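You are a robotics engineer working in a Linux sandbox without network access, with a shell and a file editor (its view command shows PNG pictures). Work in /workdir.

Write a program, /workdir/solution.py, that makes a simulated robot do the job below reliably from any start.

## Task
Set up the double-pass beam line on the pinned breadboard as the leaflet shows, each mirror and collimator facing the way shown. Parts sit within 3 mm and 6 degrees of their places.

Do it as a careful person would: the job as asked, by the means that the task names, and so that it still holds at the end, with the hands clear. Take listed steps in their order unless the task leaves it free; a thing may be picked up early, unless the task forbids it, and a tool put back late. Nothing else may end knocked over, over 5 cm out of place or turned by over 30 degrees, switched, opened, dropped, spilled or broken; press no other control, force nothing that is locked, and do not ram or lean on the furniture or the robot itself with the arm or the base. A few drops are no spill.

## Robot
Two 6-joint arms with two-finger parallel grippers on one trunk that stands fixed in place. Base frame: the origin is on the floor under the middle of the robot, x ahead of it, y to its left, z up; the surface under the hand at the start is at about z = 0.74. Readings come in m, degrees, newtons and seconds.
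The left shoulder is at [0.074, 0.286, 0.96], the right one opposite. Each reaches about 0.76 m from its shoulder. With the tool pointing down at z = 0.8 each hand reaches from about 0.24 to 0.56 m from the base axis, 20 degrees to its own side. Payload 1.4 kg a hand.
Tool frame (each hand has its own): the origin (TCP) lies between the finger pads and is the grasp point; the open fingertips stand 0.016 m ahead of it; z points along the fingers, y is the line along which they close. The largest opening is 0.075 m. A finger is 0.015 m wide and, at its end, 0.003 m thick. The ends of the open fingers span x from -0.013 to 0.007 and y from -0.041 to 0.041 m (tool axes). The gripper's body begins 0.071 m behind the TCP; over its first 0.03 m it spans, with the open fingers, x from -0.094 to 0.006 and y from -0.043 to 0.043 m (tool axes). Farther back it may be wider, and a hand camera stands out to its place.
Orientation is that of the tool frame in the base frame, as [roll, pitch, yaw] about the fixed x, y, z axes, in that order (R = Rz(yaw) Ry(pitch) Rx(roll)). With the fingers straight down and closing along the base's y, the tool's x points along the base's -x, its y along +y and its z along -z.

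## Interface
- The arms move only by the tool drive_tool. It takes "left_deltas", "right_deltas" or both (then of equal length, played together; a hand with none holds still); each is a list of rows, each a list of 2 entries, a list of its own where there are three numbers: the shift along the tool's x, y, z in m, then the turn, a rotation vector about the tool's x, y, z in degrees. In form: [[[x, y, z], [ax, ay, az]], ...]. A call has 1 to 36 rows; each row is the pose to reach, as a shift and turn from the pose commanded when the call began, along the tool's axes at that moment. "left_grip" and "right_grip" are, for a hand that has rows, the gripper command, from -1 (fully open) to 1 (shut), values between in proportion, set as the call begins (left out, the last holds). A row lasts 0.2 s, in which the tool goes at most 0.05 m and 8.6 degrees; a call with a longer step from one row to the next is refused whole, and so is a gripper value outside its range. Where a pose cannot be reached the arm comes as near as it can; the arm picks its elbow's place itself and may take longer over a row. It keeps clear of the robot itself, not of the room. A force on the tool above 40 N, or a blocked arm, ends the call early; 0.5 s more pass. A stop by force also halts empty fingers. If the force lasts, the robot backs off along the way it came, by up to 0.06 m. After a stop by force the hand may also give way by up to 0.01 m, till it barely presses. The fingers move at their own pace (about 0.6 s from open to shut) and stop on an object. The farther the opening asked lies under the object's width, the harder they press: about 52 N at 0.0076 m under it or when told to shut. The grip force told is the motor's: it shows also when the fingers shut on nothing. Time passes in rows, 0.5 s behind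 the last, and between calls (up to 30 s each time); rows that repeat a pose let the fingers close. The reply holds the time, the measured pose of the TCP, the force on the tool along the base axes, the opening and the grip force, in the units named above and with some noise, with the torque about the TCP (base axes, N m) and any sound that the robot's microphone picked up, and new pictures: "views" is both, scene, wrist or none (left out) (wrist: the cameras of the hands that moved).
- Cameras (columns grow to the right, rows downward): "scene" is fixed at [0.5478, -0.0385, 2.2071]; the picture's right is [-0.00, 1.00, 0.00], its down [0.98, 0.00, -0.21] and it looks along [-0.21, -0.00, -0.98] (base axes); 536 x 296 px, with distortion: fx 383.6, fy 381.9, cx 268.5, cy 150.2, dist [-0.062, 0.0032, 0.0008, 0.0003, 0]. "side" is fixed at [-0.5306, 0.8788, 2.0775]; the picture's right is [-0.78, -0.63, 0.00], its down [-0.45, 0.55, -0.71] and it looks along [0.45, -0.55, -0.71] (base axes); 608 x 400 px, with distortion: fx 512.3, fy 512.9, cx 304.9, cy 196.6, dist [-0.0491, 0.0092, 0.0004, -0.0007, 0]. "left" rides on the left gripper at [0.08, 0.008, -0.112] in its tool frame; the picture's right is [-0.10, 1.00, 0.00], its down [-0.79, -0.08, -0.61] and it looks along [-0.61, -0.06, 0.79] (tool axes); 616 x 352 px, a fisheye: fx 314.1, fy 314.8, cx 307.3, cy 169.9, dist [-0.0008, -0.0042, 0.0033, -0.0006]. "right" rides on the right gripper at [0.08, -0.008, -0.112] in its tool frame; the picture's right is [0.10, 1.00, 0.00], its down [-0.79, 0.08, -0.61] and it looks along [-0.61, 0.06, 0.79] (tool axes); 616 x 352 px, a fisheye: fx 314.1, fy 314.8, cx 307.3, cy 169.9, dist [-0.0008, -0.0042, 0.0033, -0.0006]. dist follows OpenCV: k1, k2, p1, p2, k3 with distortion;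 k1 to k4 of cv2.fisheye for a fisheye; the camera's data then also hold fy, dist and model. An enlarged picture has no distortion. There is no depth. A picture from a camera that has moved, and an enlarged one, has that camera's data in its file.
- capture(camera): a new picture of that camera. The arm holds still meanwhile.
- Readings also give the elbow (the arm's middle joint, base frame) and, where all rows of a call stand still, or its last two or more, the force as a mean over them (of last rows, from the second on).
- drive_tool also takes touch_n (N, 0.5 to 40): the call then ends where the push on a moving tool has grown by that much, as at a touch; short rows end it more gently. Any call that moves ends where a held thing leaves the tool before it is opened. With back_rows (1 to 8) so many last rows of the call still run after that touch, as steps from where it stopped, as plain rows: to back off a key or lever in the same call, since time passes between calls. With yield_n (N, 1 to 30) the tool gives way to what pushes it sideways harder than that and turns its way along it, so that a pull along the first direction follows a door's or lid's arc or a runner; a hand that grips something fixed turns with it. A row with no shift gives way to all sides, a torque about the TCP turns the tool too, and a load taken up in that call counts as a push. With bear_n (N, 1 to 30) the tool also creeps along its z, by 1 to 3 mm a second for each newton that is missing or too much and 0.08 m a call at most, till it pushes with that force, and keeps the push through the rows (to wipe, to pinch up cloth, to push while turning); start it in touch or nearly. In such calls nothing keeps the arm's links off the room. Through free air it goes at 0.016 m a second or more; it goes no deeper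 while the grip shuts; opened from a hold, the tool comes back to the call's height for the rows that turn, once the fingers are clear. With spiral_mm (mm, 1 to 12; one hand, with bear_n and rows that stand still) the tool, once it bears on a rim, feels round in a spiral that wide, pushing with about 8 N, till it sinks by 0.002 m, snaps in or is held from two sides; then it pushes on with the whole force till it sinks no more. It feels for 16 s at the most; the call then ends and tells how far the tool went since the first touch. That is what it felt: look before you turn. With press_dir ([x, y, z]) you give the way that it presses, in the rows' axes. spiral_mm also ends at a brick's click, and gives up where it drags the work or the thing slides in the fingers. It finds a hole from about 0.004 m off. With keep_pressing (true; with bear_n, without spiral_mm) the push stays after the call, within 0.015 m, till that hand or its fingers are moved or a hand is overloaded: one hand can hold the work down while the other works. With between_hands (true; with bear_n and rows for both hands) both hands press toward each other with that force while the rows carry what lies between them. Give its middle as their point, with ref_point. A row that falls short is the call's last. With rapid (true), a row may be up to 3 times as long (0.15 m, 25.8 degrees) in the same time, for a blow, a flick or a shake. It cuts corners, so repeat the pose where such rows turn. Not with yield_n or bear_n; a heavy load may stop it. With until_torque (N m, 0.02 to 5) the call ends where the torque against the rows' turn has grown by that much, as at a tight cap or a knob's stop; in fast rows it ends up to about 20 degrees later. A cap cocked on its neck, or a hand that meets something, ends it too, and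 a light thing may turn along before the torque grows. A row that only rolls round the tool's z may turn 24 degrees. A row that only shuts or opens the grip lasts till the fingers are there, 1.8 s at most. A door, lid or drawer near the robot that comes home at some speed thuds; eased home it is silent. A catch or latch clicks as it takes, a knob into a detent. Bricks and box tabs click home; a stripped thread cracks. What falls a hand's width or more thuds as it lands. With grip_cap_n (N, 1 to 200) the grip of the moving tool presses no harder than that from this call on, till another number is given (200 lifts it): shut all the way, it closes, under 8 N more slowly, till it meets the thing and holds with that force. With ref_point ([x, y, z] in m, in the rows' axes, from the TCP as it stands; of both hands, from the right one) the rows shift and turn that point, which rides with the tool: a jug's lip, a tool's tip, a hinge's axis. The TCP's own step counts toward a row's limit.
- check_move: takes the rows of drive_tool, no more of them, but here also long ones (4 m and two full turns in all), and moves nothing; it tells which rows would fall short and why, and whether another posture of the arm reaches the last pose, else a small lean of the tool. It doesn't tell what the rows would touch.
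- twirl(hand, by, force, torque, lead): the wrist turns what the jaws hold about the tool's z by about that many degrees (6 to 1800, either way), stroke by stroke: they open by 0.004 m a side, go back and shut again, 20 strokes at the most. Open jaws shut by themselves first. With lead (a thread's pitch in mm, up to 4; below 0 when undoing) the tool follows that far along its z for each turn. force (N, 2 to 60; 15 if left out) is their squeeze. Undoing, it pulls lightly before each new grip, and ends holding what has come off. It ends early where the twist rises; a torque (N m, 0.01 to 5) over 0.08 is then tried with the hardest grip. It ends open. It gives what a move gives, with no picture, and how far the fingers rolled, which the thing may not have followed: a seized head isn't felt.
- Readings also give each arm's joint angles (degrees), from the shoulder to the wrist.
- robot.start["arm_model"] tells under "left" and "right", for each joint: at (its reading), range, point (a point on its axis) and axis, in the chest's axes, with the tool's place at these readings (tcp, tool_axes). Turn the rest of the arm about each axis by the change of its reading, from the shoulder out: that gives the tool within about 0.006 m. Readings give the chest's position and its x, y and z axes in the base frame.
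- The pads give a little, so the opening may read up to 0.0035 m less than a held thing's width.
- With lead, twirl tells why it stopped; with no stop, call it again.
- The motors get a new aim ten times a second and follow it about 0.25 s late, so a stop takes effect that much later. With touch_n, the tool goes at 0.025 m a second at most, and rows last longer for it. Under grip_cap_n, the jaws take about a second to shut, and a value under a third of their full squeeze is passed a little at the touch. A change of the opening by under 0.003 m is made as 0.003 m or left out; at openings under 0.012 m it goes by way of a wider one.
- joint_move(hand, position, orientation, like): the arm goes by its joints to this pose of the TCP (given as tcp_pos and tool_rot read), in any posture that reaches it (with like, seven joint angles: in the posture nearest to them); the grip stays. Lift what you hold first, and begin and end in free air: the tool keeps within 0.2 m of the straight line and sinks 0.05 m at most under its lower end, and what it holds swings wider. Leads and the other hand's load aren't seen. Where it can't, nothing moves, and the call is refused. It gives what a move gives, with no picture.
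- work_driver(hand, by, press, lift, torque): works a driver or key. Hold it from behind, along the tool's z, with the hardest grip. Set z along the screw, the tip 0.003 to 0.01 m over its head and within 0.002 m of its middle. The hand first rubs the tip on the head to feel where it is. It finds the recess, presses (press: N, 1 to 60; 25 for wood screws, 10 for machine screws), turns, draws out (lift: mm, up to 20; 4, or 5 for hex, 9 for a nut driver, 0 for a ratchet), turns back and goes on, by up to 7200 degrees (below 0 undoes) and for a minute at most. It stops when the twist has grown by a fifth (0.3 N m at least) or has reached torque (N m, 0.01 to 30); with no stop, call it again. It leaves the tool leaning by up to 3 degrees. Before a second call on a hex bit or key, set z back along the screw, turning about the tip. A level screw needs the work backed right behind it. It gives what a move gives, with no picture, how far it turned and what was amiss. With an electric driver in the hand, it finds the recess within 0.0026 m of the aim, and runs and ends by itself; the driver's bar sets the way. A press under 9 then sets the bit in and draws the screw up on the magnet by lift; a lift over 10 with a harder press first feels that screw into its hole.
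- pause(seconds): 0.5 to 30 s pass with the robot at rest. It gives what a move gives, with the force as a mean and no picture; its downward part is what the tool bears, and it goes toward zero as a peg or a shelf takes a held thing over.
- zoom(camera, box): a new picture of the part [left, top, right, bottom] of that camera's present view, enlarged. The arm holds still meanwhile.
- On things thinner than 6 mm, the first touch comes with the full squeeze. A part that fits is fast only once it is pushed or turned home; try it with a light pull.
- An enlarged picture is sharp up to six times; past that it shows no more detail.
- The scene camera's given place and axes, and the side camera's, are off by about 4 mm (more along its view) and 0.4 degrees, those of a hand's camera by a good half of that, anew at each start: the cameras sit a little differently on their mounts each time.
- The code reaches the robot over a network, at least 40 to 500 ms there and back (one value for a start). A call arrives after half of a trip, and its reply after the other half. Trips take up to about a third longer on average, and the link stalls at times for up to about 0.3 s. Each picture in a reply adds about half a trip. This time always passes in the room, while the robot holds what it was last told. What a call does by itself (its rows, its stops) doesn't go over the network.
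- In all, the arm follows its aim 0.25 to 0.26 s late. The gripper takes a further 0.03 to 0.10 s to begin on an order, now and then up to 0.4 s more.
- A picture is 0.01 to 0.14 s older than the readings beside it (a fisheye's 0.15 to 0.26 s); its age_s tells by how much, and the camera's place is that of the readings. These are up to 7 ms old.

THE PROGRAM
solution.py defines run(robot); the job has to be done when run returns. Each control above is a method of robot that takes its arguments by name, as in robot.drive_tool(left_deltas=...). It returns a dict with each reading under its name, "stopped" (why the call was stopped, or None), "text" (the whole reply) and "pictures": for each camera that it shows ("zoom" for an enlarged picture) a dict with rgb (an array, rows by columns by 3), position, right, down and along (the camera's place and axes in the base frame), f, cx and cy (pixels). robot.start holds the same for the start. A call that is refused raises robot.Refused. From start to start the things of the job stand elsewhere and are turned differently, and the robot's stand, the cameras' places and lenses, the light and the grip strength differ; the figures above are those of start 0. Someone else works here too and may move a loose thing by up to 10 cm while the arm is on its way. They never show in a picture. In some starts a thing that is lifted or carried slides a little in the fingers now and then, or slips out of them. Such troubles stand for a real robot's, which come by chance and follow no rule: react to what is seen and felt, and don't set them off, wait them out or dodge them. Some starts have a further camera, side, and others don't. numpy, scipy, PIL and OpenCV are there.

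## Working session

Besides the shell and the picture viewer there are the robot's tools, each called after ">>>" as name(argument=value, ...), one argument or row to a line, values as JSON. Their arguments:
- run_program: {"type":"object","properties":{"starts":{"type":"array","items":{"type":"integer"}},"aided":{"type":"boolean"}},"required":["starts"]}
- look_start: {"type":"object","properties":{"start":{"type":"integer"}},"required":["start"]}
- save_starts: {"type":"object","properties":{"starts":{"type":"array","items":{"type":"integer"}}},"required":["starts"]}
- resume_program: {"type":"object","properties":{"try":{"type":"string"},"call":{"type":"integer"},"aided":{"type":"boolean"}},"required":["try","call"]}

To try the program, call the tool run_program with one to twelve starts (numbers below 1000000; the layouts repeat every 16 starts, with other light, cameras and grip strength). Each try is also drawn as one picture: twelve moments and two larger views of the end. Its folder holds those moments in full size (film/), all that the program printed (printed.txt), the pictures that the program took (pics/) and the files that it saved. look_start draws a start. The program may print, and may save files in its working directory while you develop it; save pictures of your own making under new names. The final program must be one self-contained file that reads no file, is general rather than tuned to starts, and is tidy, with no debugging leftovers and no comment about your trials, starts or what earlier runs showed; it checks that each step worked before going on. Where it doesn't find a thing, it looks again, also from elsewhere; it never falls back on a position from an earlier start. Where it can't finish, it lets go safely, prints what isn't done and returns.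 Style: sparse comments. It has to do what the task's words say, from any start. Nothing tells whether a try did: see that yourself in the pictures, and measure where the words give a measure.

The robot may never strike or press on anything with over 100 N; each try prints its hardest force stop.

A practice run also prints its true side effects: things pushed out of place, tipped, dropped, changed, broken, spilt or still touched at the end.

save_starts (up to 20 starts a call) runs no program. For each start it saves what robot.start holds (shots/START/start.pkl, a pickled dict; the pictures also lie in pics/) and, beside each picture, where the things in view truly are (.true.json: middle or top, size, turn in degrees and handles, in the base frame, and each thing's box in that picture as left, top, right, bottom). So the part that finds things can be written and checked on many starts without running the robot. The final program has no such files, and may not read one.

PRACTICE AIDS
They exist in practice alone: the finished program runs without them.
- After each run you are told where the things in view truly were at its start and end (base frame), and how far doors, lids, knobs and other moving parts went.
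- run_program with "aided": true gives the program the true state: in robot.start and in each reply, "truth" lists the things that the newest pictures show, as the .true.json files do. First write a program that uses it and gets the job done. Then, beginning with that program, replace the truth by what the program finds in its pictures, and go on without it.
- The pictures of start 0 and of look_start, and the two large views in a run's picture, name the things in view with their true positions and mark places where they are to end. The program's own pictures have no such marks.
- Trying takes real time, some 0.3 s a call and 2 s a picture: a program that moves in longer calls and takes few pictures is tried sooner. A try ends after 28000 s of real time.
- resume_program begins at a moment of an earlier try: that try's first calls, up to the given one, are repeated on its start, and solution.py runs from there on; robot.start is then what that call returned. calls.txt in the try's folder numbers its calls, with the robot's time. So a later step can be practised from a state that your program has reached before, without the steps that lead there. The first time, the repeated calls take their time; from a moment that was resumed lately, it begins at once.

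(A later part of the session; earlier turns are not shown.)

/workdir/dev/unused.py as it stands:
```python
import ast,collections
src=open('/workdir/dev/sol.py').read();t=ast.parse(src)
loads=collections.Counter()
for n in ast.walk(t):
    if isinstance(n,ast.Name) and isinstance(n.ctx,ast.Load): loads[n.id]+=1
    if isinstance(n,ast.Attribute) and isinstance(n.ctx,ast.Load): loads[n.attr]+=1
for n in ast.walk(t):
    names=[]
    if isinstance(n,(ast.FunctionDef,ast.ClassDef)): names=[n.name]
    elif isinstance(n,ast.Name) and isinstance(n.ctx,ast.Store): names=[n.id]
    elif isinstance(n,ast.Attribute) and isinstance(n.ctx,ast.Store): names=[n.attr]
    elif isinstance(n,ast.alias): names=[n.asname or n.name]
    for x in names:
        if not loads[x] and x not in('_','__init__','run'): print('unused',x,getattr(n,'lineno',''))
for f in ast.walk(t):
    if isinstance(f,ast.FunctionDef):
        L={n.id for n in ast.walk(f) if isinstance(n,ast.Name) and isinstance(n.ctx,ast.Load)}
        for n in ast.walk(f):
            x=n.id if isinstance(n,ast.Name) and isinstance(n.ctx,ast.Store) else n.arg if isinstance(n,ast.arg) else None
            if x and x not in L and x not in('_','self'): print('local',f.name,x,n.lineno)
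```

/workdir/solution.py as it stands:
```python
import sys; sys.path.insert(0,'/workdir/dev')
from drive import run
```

```bash
cd /workdir && cp -r src src_v9 && cat src/p4a* src/p4b*; cat build.py
```

```text
# ---------------------------------------------------------------- seeing

class View:
    def __init__(self, picture, camera, hand):
        self.rgb, self.f, self.middle = picture['rgb'], picture['f'], np.array([picture['cx'], picture['cy']])
        self.camera, self.hand = camera, hand
        self.size = np.array(self.rgb.shape[1::-1])
        self.image = cv2.GaussianBlur(np.sqrt(self.rgb.astype(np.float32) / 255 + 0.02), (0, 0), 0.8)
        self.grain = 1.3 * np.percentile(norm(self.image[::4, 2::4][:, :99] - self.image[::4, ::4][:, :99]), 30) / 2

    @property
    def eye(self):
        return self.camera[:3, 3]

    @cached_property
    def white(self):
        """The bench's colour."""
        colours = self.rgb[::4, ::4].reshape(-1, 3).astype(np.float32)
        light = colours.min(1)
        low, high = np.percentile(light, (65, 90))
        return np.median(colours[(light >= low) & (light <= high)], 0) + 1

    def move(self, T):
        self.camera, self.hand = T @ self.camera, [(body, T @ at, margin) for body, at, margin in self.hand]

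    def bare(self):
        """The same view, with nothing taken to be hidden by the robot."""
        view = copy(self)
        view.hand = []
        return view

    def pixels(self, P):
        C = apply(inv(self.camera), P)
        return self.middle + self.f * C[..., :2] / np.maximum(C[..., 2:], 1)

    def on_level(self, u, z):
        """The points at height z that show at these pixels."""
        ray = np.insert((u - self.middle) / self.f, 2, 1, -1) @ self.camera[:3, :3].T
        return self.eye + ray * (z - self.eye[2]) / np.minimum(ray[..., 2:], -0.05)

    def scale(self, point):
        return self.f / max(apply(inv(self.camera), point)[2], 30)

    def shows(self, P, covers=(), border=5):
        u = self.pixels(P)
        inside = ((u > border) & (u < self.size - 1 - border)).all(1)
        inside[inside] = ~hidden(P[inside], self.eye, list(covers) + self.hand)
        return inside

    def sample(self, u, image=None):
        u = np.asarray(u, np.float32)
        return cv2.remap(self.image if image is None else image, u[..., 0], u[..., 1], cv2.INTER_LINEAR,
                         borderMode=cv2.BORDER_REPLICATE)

    def edges_of(self, body, T, covers=()):
        P, D, kind = body.seen_edges(apply(inv(T), self.eye))
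        keep = self.shows(apply(T, P), covers)
        return P[keep], D[keep], kind[keep]

    def edge_offsets(self, T, edges, reach):
        """How far the picture's edges lie from a body's, how clear they are, and the slopes by its pose."""
        P, D, kind = edges
        u = self.pixels(apply(T, P))
        along = unit(self.pixels(apply(T, P + 0.1 * D)) - u)
        across = np.c_[-along[:, 1], along[:, 0]]
        reach = int(np.ceil(reach)) + 1
        line = u[:, None] + np.arange(-reach - 4, reach + 5)[:, None] * across[:, None]
        lanes = np.array([self.sample(line + k * along[:, None]) for k in (-2, 0, 2)])
        profile = lanes.mean(0)
        step = norm(profile[:, 5:-3] - profile[:, 3:-5]) / 2
        red = profile[..., 0]
        if reach > 9:
            red = np.where(kind[:, None] == Body.RED_LINE, red - profile[..., 1], red)
        ridge = np.maximum(red[:, 4:-4] - np.maximum(red[:, :-8], red[:, 8:]), 0) + 0.3 * (
            red[:, 4:-4] - (red[:, 3:-5] + red[:, 5:-3]) / 2)
        response = np.where(kind[:, None] >= Body.LINE, np.where(ridge > 0.015, ridge / 2.5, 0), step)
        inner, offsets = response[:, 1:-1], np.arange(1 - reach, reach)
        merit = (np.minimum(inner, 0.03) + 0.15 * inner) * np.exp(-(offsets / reach) ** 2)
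        merit *= (inner >= response[:, :-2]) & (inner >= response[:, 2:]) & (inner > self.grain)
        rows, best = np.arange(len(u)), merit.argmax(1)
        low, peak, high = (response[rows, best + k] for k in range(3))
        offset = offsets[best] + np.clip(0.5 * (low - high) / np.minimum(low - 2 * peak + high, -1e-9), -0.5, 0.5)
        askew = norm(lanes[2, rows, best + 5] - lanes[0, rows, best + 5]) / 4
        weight = np.clip((peak - 1.5 * askew - self.grain) / 0.02, 0, 1) * (merit[rows, best] > 0)
        seen = inv(self.camera) @ T
        C = apply(seen, P)
        slope = np.c_[across, -(across * C[:, :2]).sum(1) / C[:, 2]] * (self.f / C[:, 2:]) @ seen[:3, :3]
        return offset, weight, np.c_[slope, np.cross(P, slope) * RAD]


class Fit:
    """The pose of a body that best explains the edges in a view."""

    def __init__(self, view, body, start, doubt, reaches, covers=(), expected=None):
        self.T, self.score, self.count, self.cov = start, 0.0, 0, doubt
        expected, prior = start if expected is None else expected, inv(doubt)
        for k, reach in enumerate(reaches):
            if k % 3 == 0:
                edges = view.edges_of(body, self.T, covers)
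            fine = ((edges[2] == Body.LINE) & (reach > 9)) | ((edges[2] == Body.CREASE) & (reach > 6))
            used = [column[~fine] for column in edges]
            if len(used[0]) < 12:
                self.score = 0.0
                return
            offset, weight, J = view.edge_offsets(self.T, used, reach)
            trust = np.where(used[2] == Body.CREASE, 0.4, 1.0)
            x, strayed = np.zeros(6), untwist(inv(expected) @ self.T)
            for _ in range(4):
                w = trust * weight / (1 + ((offset - J @ x) / max(0.6, 0.3 * reach)) ** 2) ** 2 / max(1, reach / 2) ** 2
                information = J.T @ (J * w[:, None])
                x = np.linalg.solve(information + prior, J.T @ (w * offset) - prior @ strayed)
            self.T = self.T @ twist(x)
            self.cov = inv(information + np.eye(6) * 1e-4)
            self.support = np.sqrt(weight) * np.exp(-0.5 * ((offset - J @ x) / 1.1) ** 2)
            self.score, self.count, self.edges = np.average(self.support, weights=trust), len(offset), used


def narrowing(reach):
    reaches = [2, 2]
    while reaches[0] < reach:
        reaches.insert(0, reaches[0] * 1.4)
    return reaches


def board_guesses(view, span):
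    """Poses within span of the origin where a dark plate with red lines shows."""
    cell, half = 3.0, np.array([105, 219])
    axes = [np.arange(-n, n + 1) * cell for n in ((half + span) // cell).astype(int)]
    P = np.stack([*np.meshgrid(*axes, indexing='ij'), np.zeros((len(axes[0]), len(axes[1])))], -1)
    valid = view.shows(P.reshape(-1, 3)).reshape(P.shape[:2])
    colour = view.sample(view.pixels(P))
    dark = np.clip((0.8 - colour.mean(2) / np.percentile(view.image, 80)) / 0.08, -1, 1) * valid
    redness = view.image[..., 0] - view.image[..., 1]
    redness = cv2.dilate(cv2.morphologyEx(redness, cv2.MORPH_TOPHAT, np.ones((7, 7))), np.ones((5, 5)))
    red = np.clip(view.sample(view.pixels(P), redness) / 0.05 - 0.4, 0, 1) * (dark > 0)
    x, y = np.meshgrid(*[np.arange(-n, n + 1) * cell for n in half // cell], indexing='ij')
    found = []
    for yaw in range(-12, 13, 3) if span > 100 else (-3, 0, 3):
        u, v, _ = np.moveaxis(apply(turn('z', -yaw), np.stack([x, y, 0 * x], -1)), -1, 0)
        outside = np.maximum(abs(u) - 79, abs(v) - 194)
        plate = np.where(outside < 0, 0.4 + 0.6 * (outside > -20), -1.0 * (outside < 20))
        beam = sum(np.exp(-(np.maximum(abs(u - (a[0] + b[0]) / 2) - abs(a[0] - b[0]) / 2, 0) ** 2 + np.maximum(
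            abs(v - (a[1] + b[1]) / 2) - abs(a[1] - b[1]) / 2, 0) ** 2) / 50) for a, b in BEAM)
        match = sum(cv2.matchTemplate(a.astype(np.float32), b.astype(np.float32), cv2.TM_CCORR)
                    for a, b in ((dark, plate), (red, 6 * beam)))
        i, j = np.unravel_index(match.argmax(), match.shape)
        centre = (np.array([i, j]) - (np.array(match.shape) - 1) / 2) * cell
        found.append((match[i, j], shift(*centre) @ turn('z', yaw)))
    return [T for _, T in sorted(found, key=lambda f: -f[0])[:2]]


def fit_board(view, doubt, covers=(), clarity=0.45):
    """The board's fit in a view, or None."""
    def attempt(start, reach):
        fit = Fit(view, BOARD, start, doubt, narrowing(reach * view.scale(start[:3, 3])), covers)
        if not fit.score:
            return []
        _, directions, kinds = fit.edges
        lines = [fit.support[(kinds == Body.LINE) & (abs(directions[:, k]) > 0.9)] for k in (0, 1)]
        return [fit] if all(len(line) > 8 and line.mean() > clarity for line in lines) else []

    sure = np.sqrt(doubt.diagonal()[:3].sum())
    fits = attempt(np.eye(4), 2 * sure + 2) if sure < 6 else []
    if not fits or fits[0].score < 0.75:
        for start, reach in product(board_guesses(view, 50), (6, 14)):
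            fits += attempt(start, reach)
    return max(fits, key=lambda fit: fit.score, default=None)


class Overhead:
    """The fixed camera above the bench."""

    def __init__(self, robot, arms):
        self.robot, self.arms, self.lens = robot, arms, robot.start['pictures']['scene']
        self.stand = arms[0].stand

    def look(self, point, width):
        """An enlarged picture of a square of the bench."""
        C = apply(inv(self.stand @ picture_pose(self.lens)), point)
        shape = np.array(self.lens['rgb'].shape[1::-1])
        size = (shape * min(width * self.lens['f'] / C[2] / shape[1], 1)).astype(int)
        centre = (self.lens['cx'], self.lens['cy']) + self.lens['f'] * C[:2] / C[2]
        corner = np.clip(centre - size / 2, 0, shape - size).round().astype(int)
        picture = self.robot.zoom(camera='scene', box=[*corner.tolist(), *(corner + size).tolist()])['pictures']['zoom']
        return View(picture, self.stand @ picture_pose(picture), [c for arm in self.arms for c in arm.covers(12)])


# ---------------------------------------------------------------- finding things

def paint_maps(colours):
    """How well colours, relative to the bench's, match each paint."""
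    hue, saturation, value = np.moveaxis(cv2.cvtColor(np.float32(colours), cv2.COLOR_RGB2HSV), -1, 0)
    warm = np.clip((saturation - 0.09) / 0.1, 0, 1) * np.clip((value - 0.35) / 0.15, 0, 1)
    cool = np.clip((saturation - 0.25) / 0.12, 0, 1)
    maps = [(cool if 90 < h < 330 else warm) * np.clip((22 - abs((hue - h + 180) % 360 - 180)) / 10, 0, 1)
            for h in HUES.values()]
    dull = np.clip((0.55 - saturation) / 0.2, 0, 1)
    return np.array(maps + [dull * np.clip((0.78 - value) / 0.25, 0, 1), dull * np.clip((value - 0.25) / 0.2, 0, 1)])


def gradients(image):
    gx, gy = (cv2.Sobel(image, -1, *order, scale=0.125) for order in ((1, 0), (0, 1)))
    xx, yy, xy = (gx * gx).sum(2), (gy * gy).sum(2), (gx * gy).sum(2)
    return np.sqrt(xx + yy), np.arctan2(2 * xy, xx - yy) / 2


def level_doubt(T, *sigmas):
    """A covariance given along the world's axes, in those of the pose."""
    R = np.kron(np.eye(2), T[:3, :3])
    return R.T @ spread(*sigmas) @ R


class Sighting:
    """A part fitted to a view, judged by its edges and paints; facing judges the edges that tell front from back."""

    def __init__(self, view, name, start, doubt, reach, covers=(), kind=None):
        kind, scale = kind or KINDS[name], view.scale(start[:3, 3])
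        self.fit = fit = Fit(view, kind.body, start, doubt, narrowing(reach * scale), covers)
        self.name, self.T, self.score, self.facing = name, fit.T, 0.0, 0.0
        if fit.T[2, 2] < 0.7:
            # A lying part that seems sunk into the top is nearer than it looks.
            corners, ray = apply(fit.T, kind.body.corners), view.eye - fit.T[:3, 3]
            self.T = shift(*ray / ray[2] * max(min(map(ground, corners)) - corners[:, 2].min(), 0)) @ fit.T
        eye = apply(inv(fit.T), view.eye)
        P, paints = kind.seen_spots(eye)
        shown = view.shows(apply(fit.T, P), covers)
        self.hidden = shown.sum() < max(0.25 * len(P), 4)
        if fit.score and shown.sum() > 3:
            P, paints = apply(fit.T, P[shown]), paints[shown]
            match = paint_maps(view.sample(view.pixels(P)[None], view.rgb) / view.white)[paints, 0, range(len(P))]
            paint = min((match[paints == k].sum() + 2) / ((paints == k).sum() + 3) for k in set(paints))
            places, _, sorts = fit.edges
            weights = np.where(sorts == Body.CREASE, 0.4, 1) * np.where(places[:, 2] > 8.5, 1, 0.4)
            share = fit.count / len(kind.body.seen_edges(eye)[0])
            self.score = np.average(fit.support, weights=weights) * min(paint / 0.35, 1) * min(share / 0.35, 1)
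            telling = kind.reversed_edges.query(places)[0] > 1
            self.facing = (fit.support[telling].sum() + 3) / (telling.sum() + 10)


def likelier(expected, other, lead=0.03):
    return other if other.score > expected.score + lead else expected


def recognise(view, point, stances, covers=(), rough=False, span=22):
    """The best sighting of a part near the point, or None; stances tells for each name how it may stand."""
    def fitted(name, T):
        slack = (5, 8, 8) if rough else (3, 4, 4) if on_board(point, 20) or T[2, 2] < 0.9 else (1, 0.5, 0.5)
        return Sighting(view, name, T, level_doubt(T, 3, 3, *slack, 8), 4 if rough else 2.5, covers)

    n, scale, centre = span + 48, view.scale(point), view.pixels(point)
    steps = np.arange(-n, n + 0.1, 0.5) * scale
    grid = centre + np.stack(np.meshgrid(steps, steps), -1)
    patch = view.sample(grid, cv2.GaussianBlur(view.image, (0, 0), max(0.2 * scale, 0.3)))
    strength, angle = gradients(patch)
    strength = np.clip((strength - 1.5 * np.percentile(strength, 30)) / 0.012, 0, 1)
    clues = [cv2.dilate(strength * np.cos(angle - k * np.pi / 8) ** 8, np.ones((5, 5)))[::2, ::2] for k in range(8)]
    clues = np.vstack([clues, paint_maps(view.sample(grid[::2, ::2], view.rgb) / view.white)]) - 0.4
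    behind = view.on_level(grid[::6, ::6], TABLE)
    shown = view.shows(behind.reshape(-1, 3), covers).reshape(behind.shape[:2])
    clues *= cv2.resize(np.float32(shown), clues.shape[1:])
    windows = np.lib.stride_tricks.sliding_window_view(np.float32(clues), (2 * span + 1,) * 2, axis=(1, 2))
    found, count = [], 16 if rough else 3
    for name, poses in stances.items():
        kind, matches = KINDS[name], []
        for T in poses:
            middle = apply(T, kind.body.centre)
            T = shift(*(view.on_level(centre, middle[2]) - middle)) @ T
            eye = apply(inv(T), view.eye)
            P, D, _ = (column[::2] for column in kind.body.seen_edges(eye))
            along = view.pixels(apply(T, P + D)) - view.pixels(apply(T, P))
            Q, paints = kind.seen_spots(eye)
            maps = np.r_[(np.round(np.arctan2(along[:, 0], -along[:, 1]) * 8 / np.pi) % 8).astype(int), paints + 8]
            weights = np.r_[norm(along) / scale, np.where(paints == PAINTS.index('metal'), 0.15, 0.8)]
            u = np.clip((view.pixels(apply(T, np.vstack([P, Q]))) - centre) / scale + 48, 0, 96).round().astype(int)
            merit = np.tensordot(np.float32(weights), windows[maps, u[:, 1], u[:, 0]], 1) / weights.sum() ** 0.5
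            row, column = np.unravel_index(merit.argmax(), merit.shape)
            moved = view.on_level(centre + (np.array([column, row]) - span) * scale, middle[2])
            matches.append((merit.max(), name, shift(*(moved - apply(T, kind.body.centre))) @ T))
        kept = []
        for match in sorted(matches, key=lambda m: -m[0]):
            if len(kept) < count and all(norm(untwist(inv(other[2]) @ match[2])[3:]) > 30 for other in kept):
                kept.append(match)
        found += kept
    found.sort(key=lambda m: -m[0])
    sightings = [fitted(name, T) for merit, name, T in found[:2 * count] if merit > 0.65 * found[0][0] > 0]
    for best in sorted(sightings, key=lambda s: -s.score)[:2 * rough]:
        middle = shift(*KINDS[best.name].body.centre)
        sightings += [fitted(best.name, best.T @ middle @ turn(axis, 180) @ inv(middle)) for axis in 'xz']
    sightings = [s for s in sightings if norm(apply(s.T, KINDS[s.name].body.centre) - point) < 3 * span]
    strength *= cv2.resize(np.float32(shown), strength.shape) > 0.9
    for sighting in sightings:
        body, (inside, drawn) = KINDS[sighting.name].body, np.zeros((2, *strength.shape), np.uint8)
        corners, edges = (((view.pixels(apply(sighting.T, P)) - centre) / scale + n) * 2
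                          for P in (body.corners, body.seen_edges(apply(inv(sighting.T), view.eye))[0]))
        cv2.fillConvexPoly(inside, cv2.convexHull(np.int32(corners)), 1)
        drawn[tuple(np.int32(edges.round().clip(0, len(drawn) - 1)).T[::-1])] = 1
        near = cv2.dilate(inside, np.ones((21, 21))) * strength ** 2
        sighting.explained = (near * (cv2.distanceTransform(1 - drawn, cv2.DIST_L2, 3) < 3.5)).sum() / (near.sum() + 50)
        sighting.merit = sighting.score * sighting.explained ** 0.5
    return max(sightings, key=lambda s: s.merit, default=None)


class Clutter:
    """Where a view shows something on the bench or the board that is not accounted for."""

    def __init__(self, view, covers):
        x, y = np.meshgrid(np.arange(-250, 300, 1.5), np.arange(-358, 400, 1.5), indexing='ij')
        P = np.stack([x, y, 0 * x + TABLE / 2], -1)
        plan = cv2.medianBlur(view.sample(view.pixels(P)), 5)
        edges = cv2.dilate(np.clip(gradients(plan)[0] / 0.015 - 0.6, 0, 1), np.ones((2, 2)))[::2, ::2]
        self.view, self.points, plan = view, P[::2, ::2], plan[::2, ::2]
        outside = np.maximum(abs(x) - 79, abs(y) - 194)[::2, ::2]
        shown = view.shows(self.points.reshape(-1, 3), covers).reshape(outside.shape)
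        board = shown & (outside < -7)
        self.busy = edges * (shown & (outside > 9))
        if board.any():
            self.busy[board] = np.clip(norm(plan[board] - np.median(plan[board], 0)) / 0.1 - 1, 0, 1)
        self.open = view.shows(self.points.reshape(-1, 3), border=25 * view.scale((0, 0, 0))).reshape(outside.shape)
        self.explain(covers)

    def explain(self, covers):
        busy = self.busy > 0
        self.busy[busy] *= self.view.shows(self.points[busy], [(body, T, 6) for body, T, _ in covers])

    def spots(self, least):
        """Yields the middles of what is left, the plainest first."""
        while True:
            density = cv2.GaussianBlur(self.busy, (0, 0), 4.5, borderType=cv2.BORDER_CONSTANT)
            density *= (density >= cv2.dilate(density, np.ones((5, 5)))) & self.open
            if density.max() < least:
                return
            point = self.points[np.unravel_index(density.argmax(), density.shape)]
            self.open &= norm(self.points - point) > 15
            yield self.view.on_level(self.view.pixels(point), TABLE + 15)


def locate_leaflet(view):
    """The pose of the middle of the leaflet's lower edge, from its dark pictures on the white sheet; or None."""
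    y, height = (a.ravel() for a in np.meshgrid(np.arange(-204.0, 205, 8), np.arange(6.0, 125, 7)))
    depth = np.max([[cv2.pointPolygonTest(np.float32(outline), p, True) for p in zip(y, height)]
                    for outline in LEAFLET_PICTURES], 0)
    weights = np.where(depth > 0, -1 / (depth > 0).sum(), 1 / (depth <= 0).sum())
    P = apply(turn('y', LEAFLET_SLOPE), np.c_[0 * y, y, height])
    light = cv2.GaussianBlur(view.image.mean(2), (0, 0), 2 * view.scale((200, 0, 50)))
    best = np.array([200.0, 0, 0])
    for span, step in (((72, 240, 21), (8, 12, 3)), ((10, 15, 4), (2, 3, 1))):
        offsets = np.array(list(product(*[np.arange(-a, a + 1, b) for a, b in zip(span, step)])))
        poses = turn('z', best[2] + offsets[:, 2])
        poses[:, :3, 3] = (best + offsets) * (1, 1, 0) + (0, 0, TABLE)
        contrast = np.concatenate([view.sample(view.pixels(apply_each(some, P)), light) @ weights
                                   for some in np.array_split(poses, 20)])
        best = best + offsets[contrast.argmax()]
    return poses[contrast.argmax()] if contrast.max() > 0.12 else None


import sys,glob
src=''.join(open(f).read() for f in sorted(glob.glob('/workdir/src/p*.py')))
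open('/workdir/dev/sol.py','w').write(src)
if 'final' in sys.argv: open('/workdir/solution.py','w').write(src)
```

```bash
cd /workdir && python3 build.py final && wc solution.py && awk 'length>120' solution.py; python3 dev/unused.py; grep -n "open(\|import\|truth\|start0\|pickle" solution.py; grep -n '#' solution.py | grep -v -- '-----' | cut -c1-140
```

```text
  2033  12801 102667 solution.py
6:from collections import namedtuple
7:from contextlib import suppress
8:from copy import copy
9:from functools import cache, cached_property
10:from itertools import product
12:import cv2
13:import numpy as np
14:from scipy.spatial import ConvexHull, KDTree
15:from scipy.spatial.transform import Rotation
237:# The leaflet's plan: what stands where, and how it is turned.
261:# Kept clear of: the bench, the board with its pins, the rack, the things at both ends of the bench, the wall.
266:# In the robot's own frame: its deck, and the room that it keeps round the deck and the shoulders.
304:        # The turn after which it looks much the same, yet is the wrong way round.
468:# A frame together with the slot that it stands in, by the height of its foot.
471:# Between the fingers a frame shows its rim alone, and the short edges across that tell how it sits.
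516:        # The pads centre the part and set it square to them.
542:# Fine moves use the shoulder and two wrist joints alone. Three joints bear the arm's weight.
544:# How far the steered joints give under a load, per N and per mm that a degree moves it.
546:# Calibration: joint offsets, sag per N m, gear play, the camera's mount, the arm's stand.
618:        # How far the command must lead a joint that moves up (first row) or down.
1077:            # A lying part that seems sunk into the top is nearer than it looks.
1811:        # The camera judges least well along its view, so further tries vary the aim that way.
1826:                    # A frame that is pressed without the board in sight may push its holder off the pins.
1831:                    # Resting on top, the load shows by its height how far off it is seen along the view.
```

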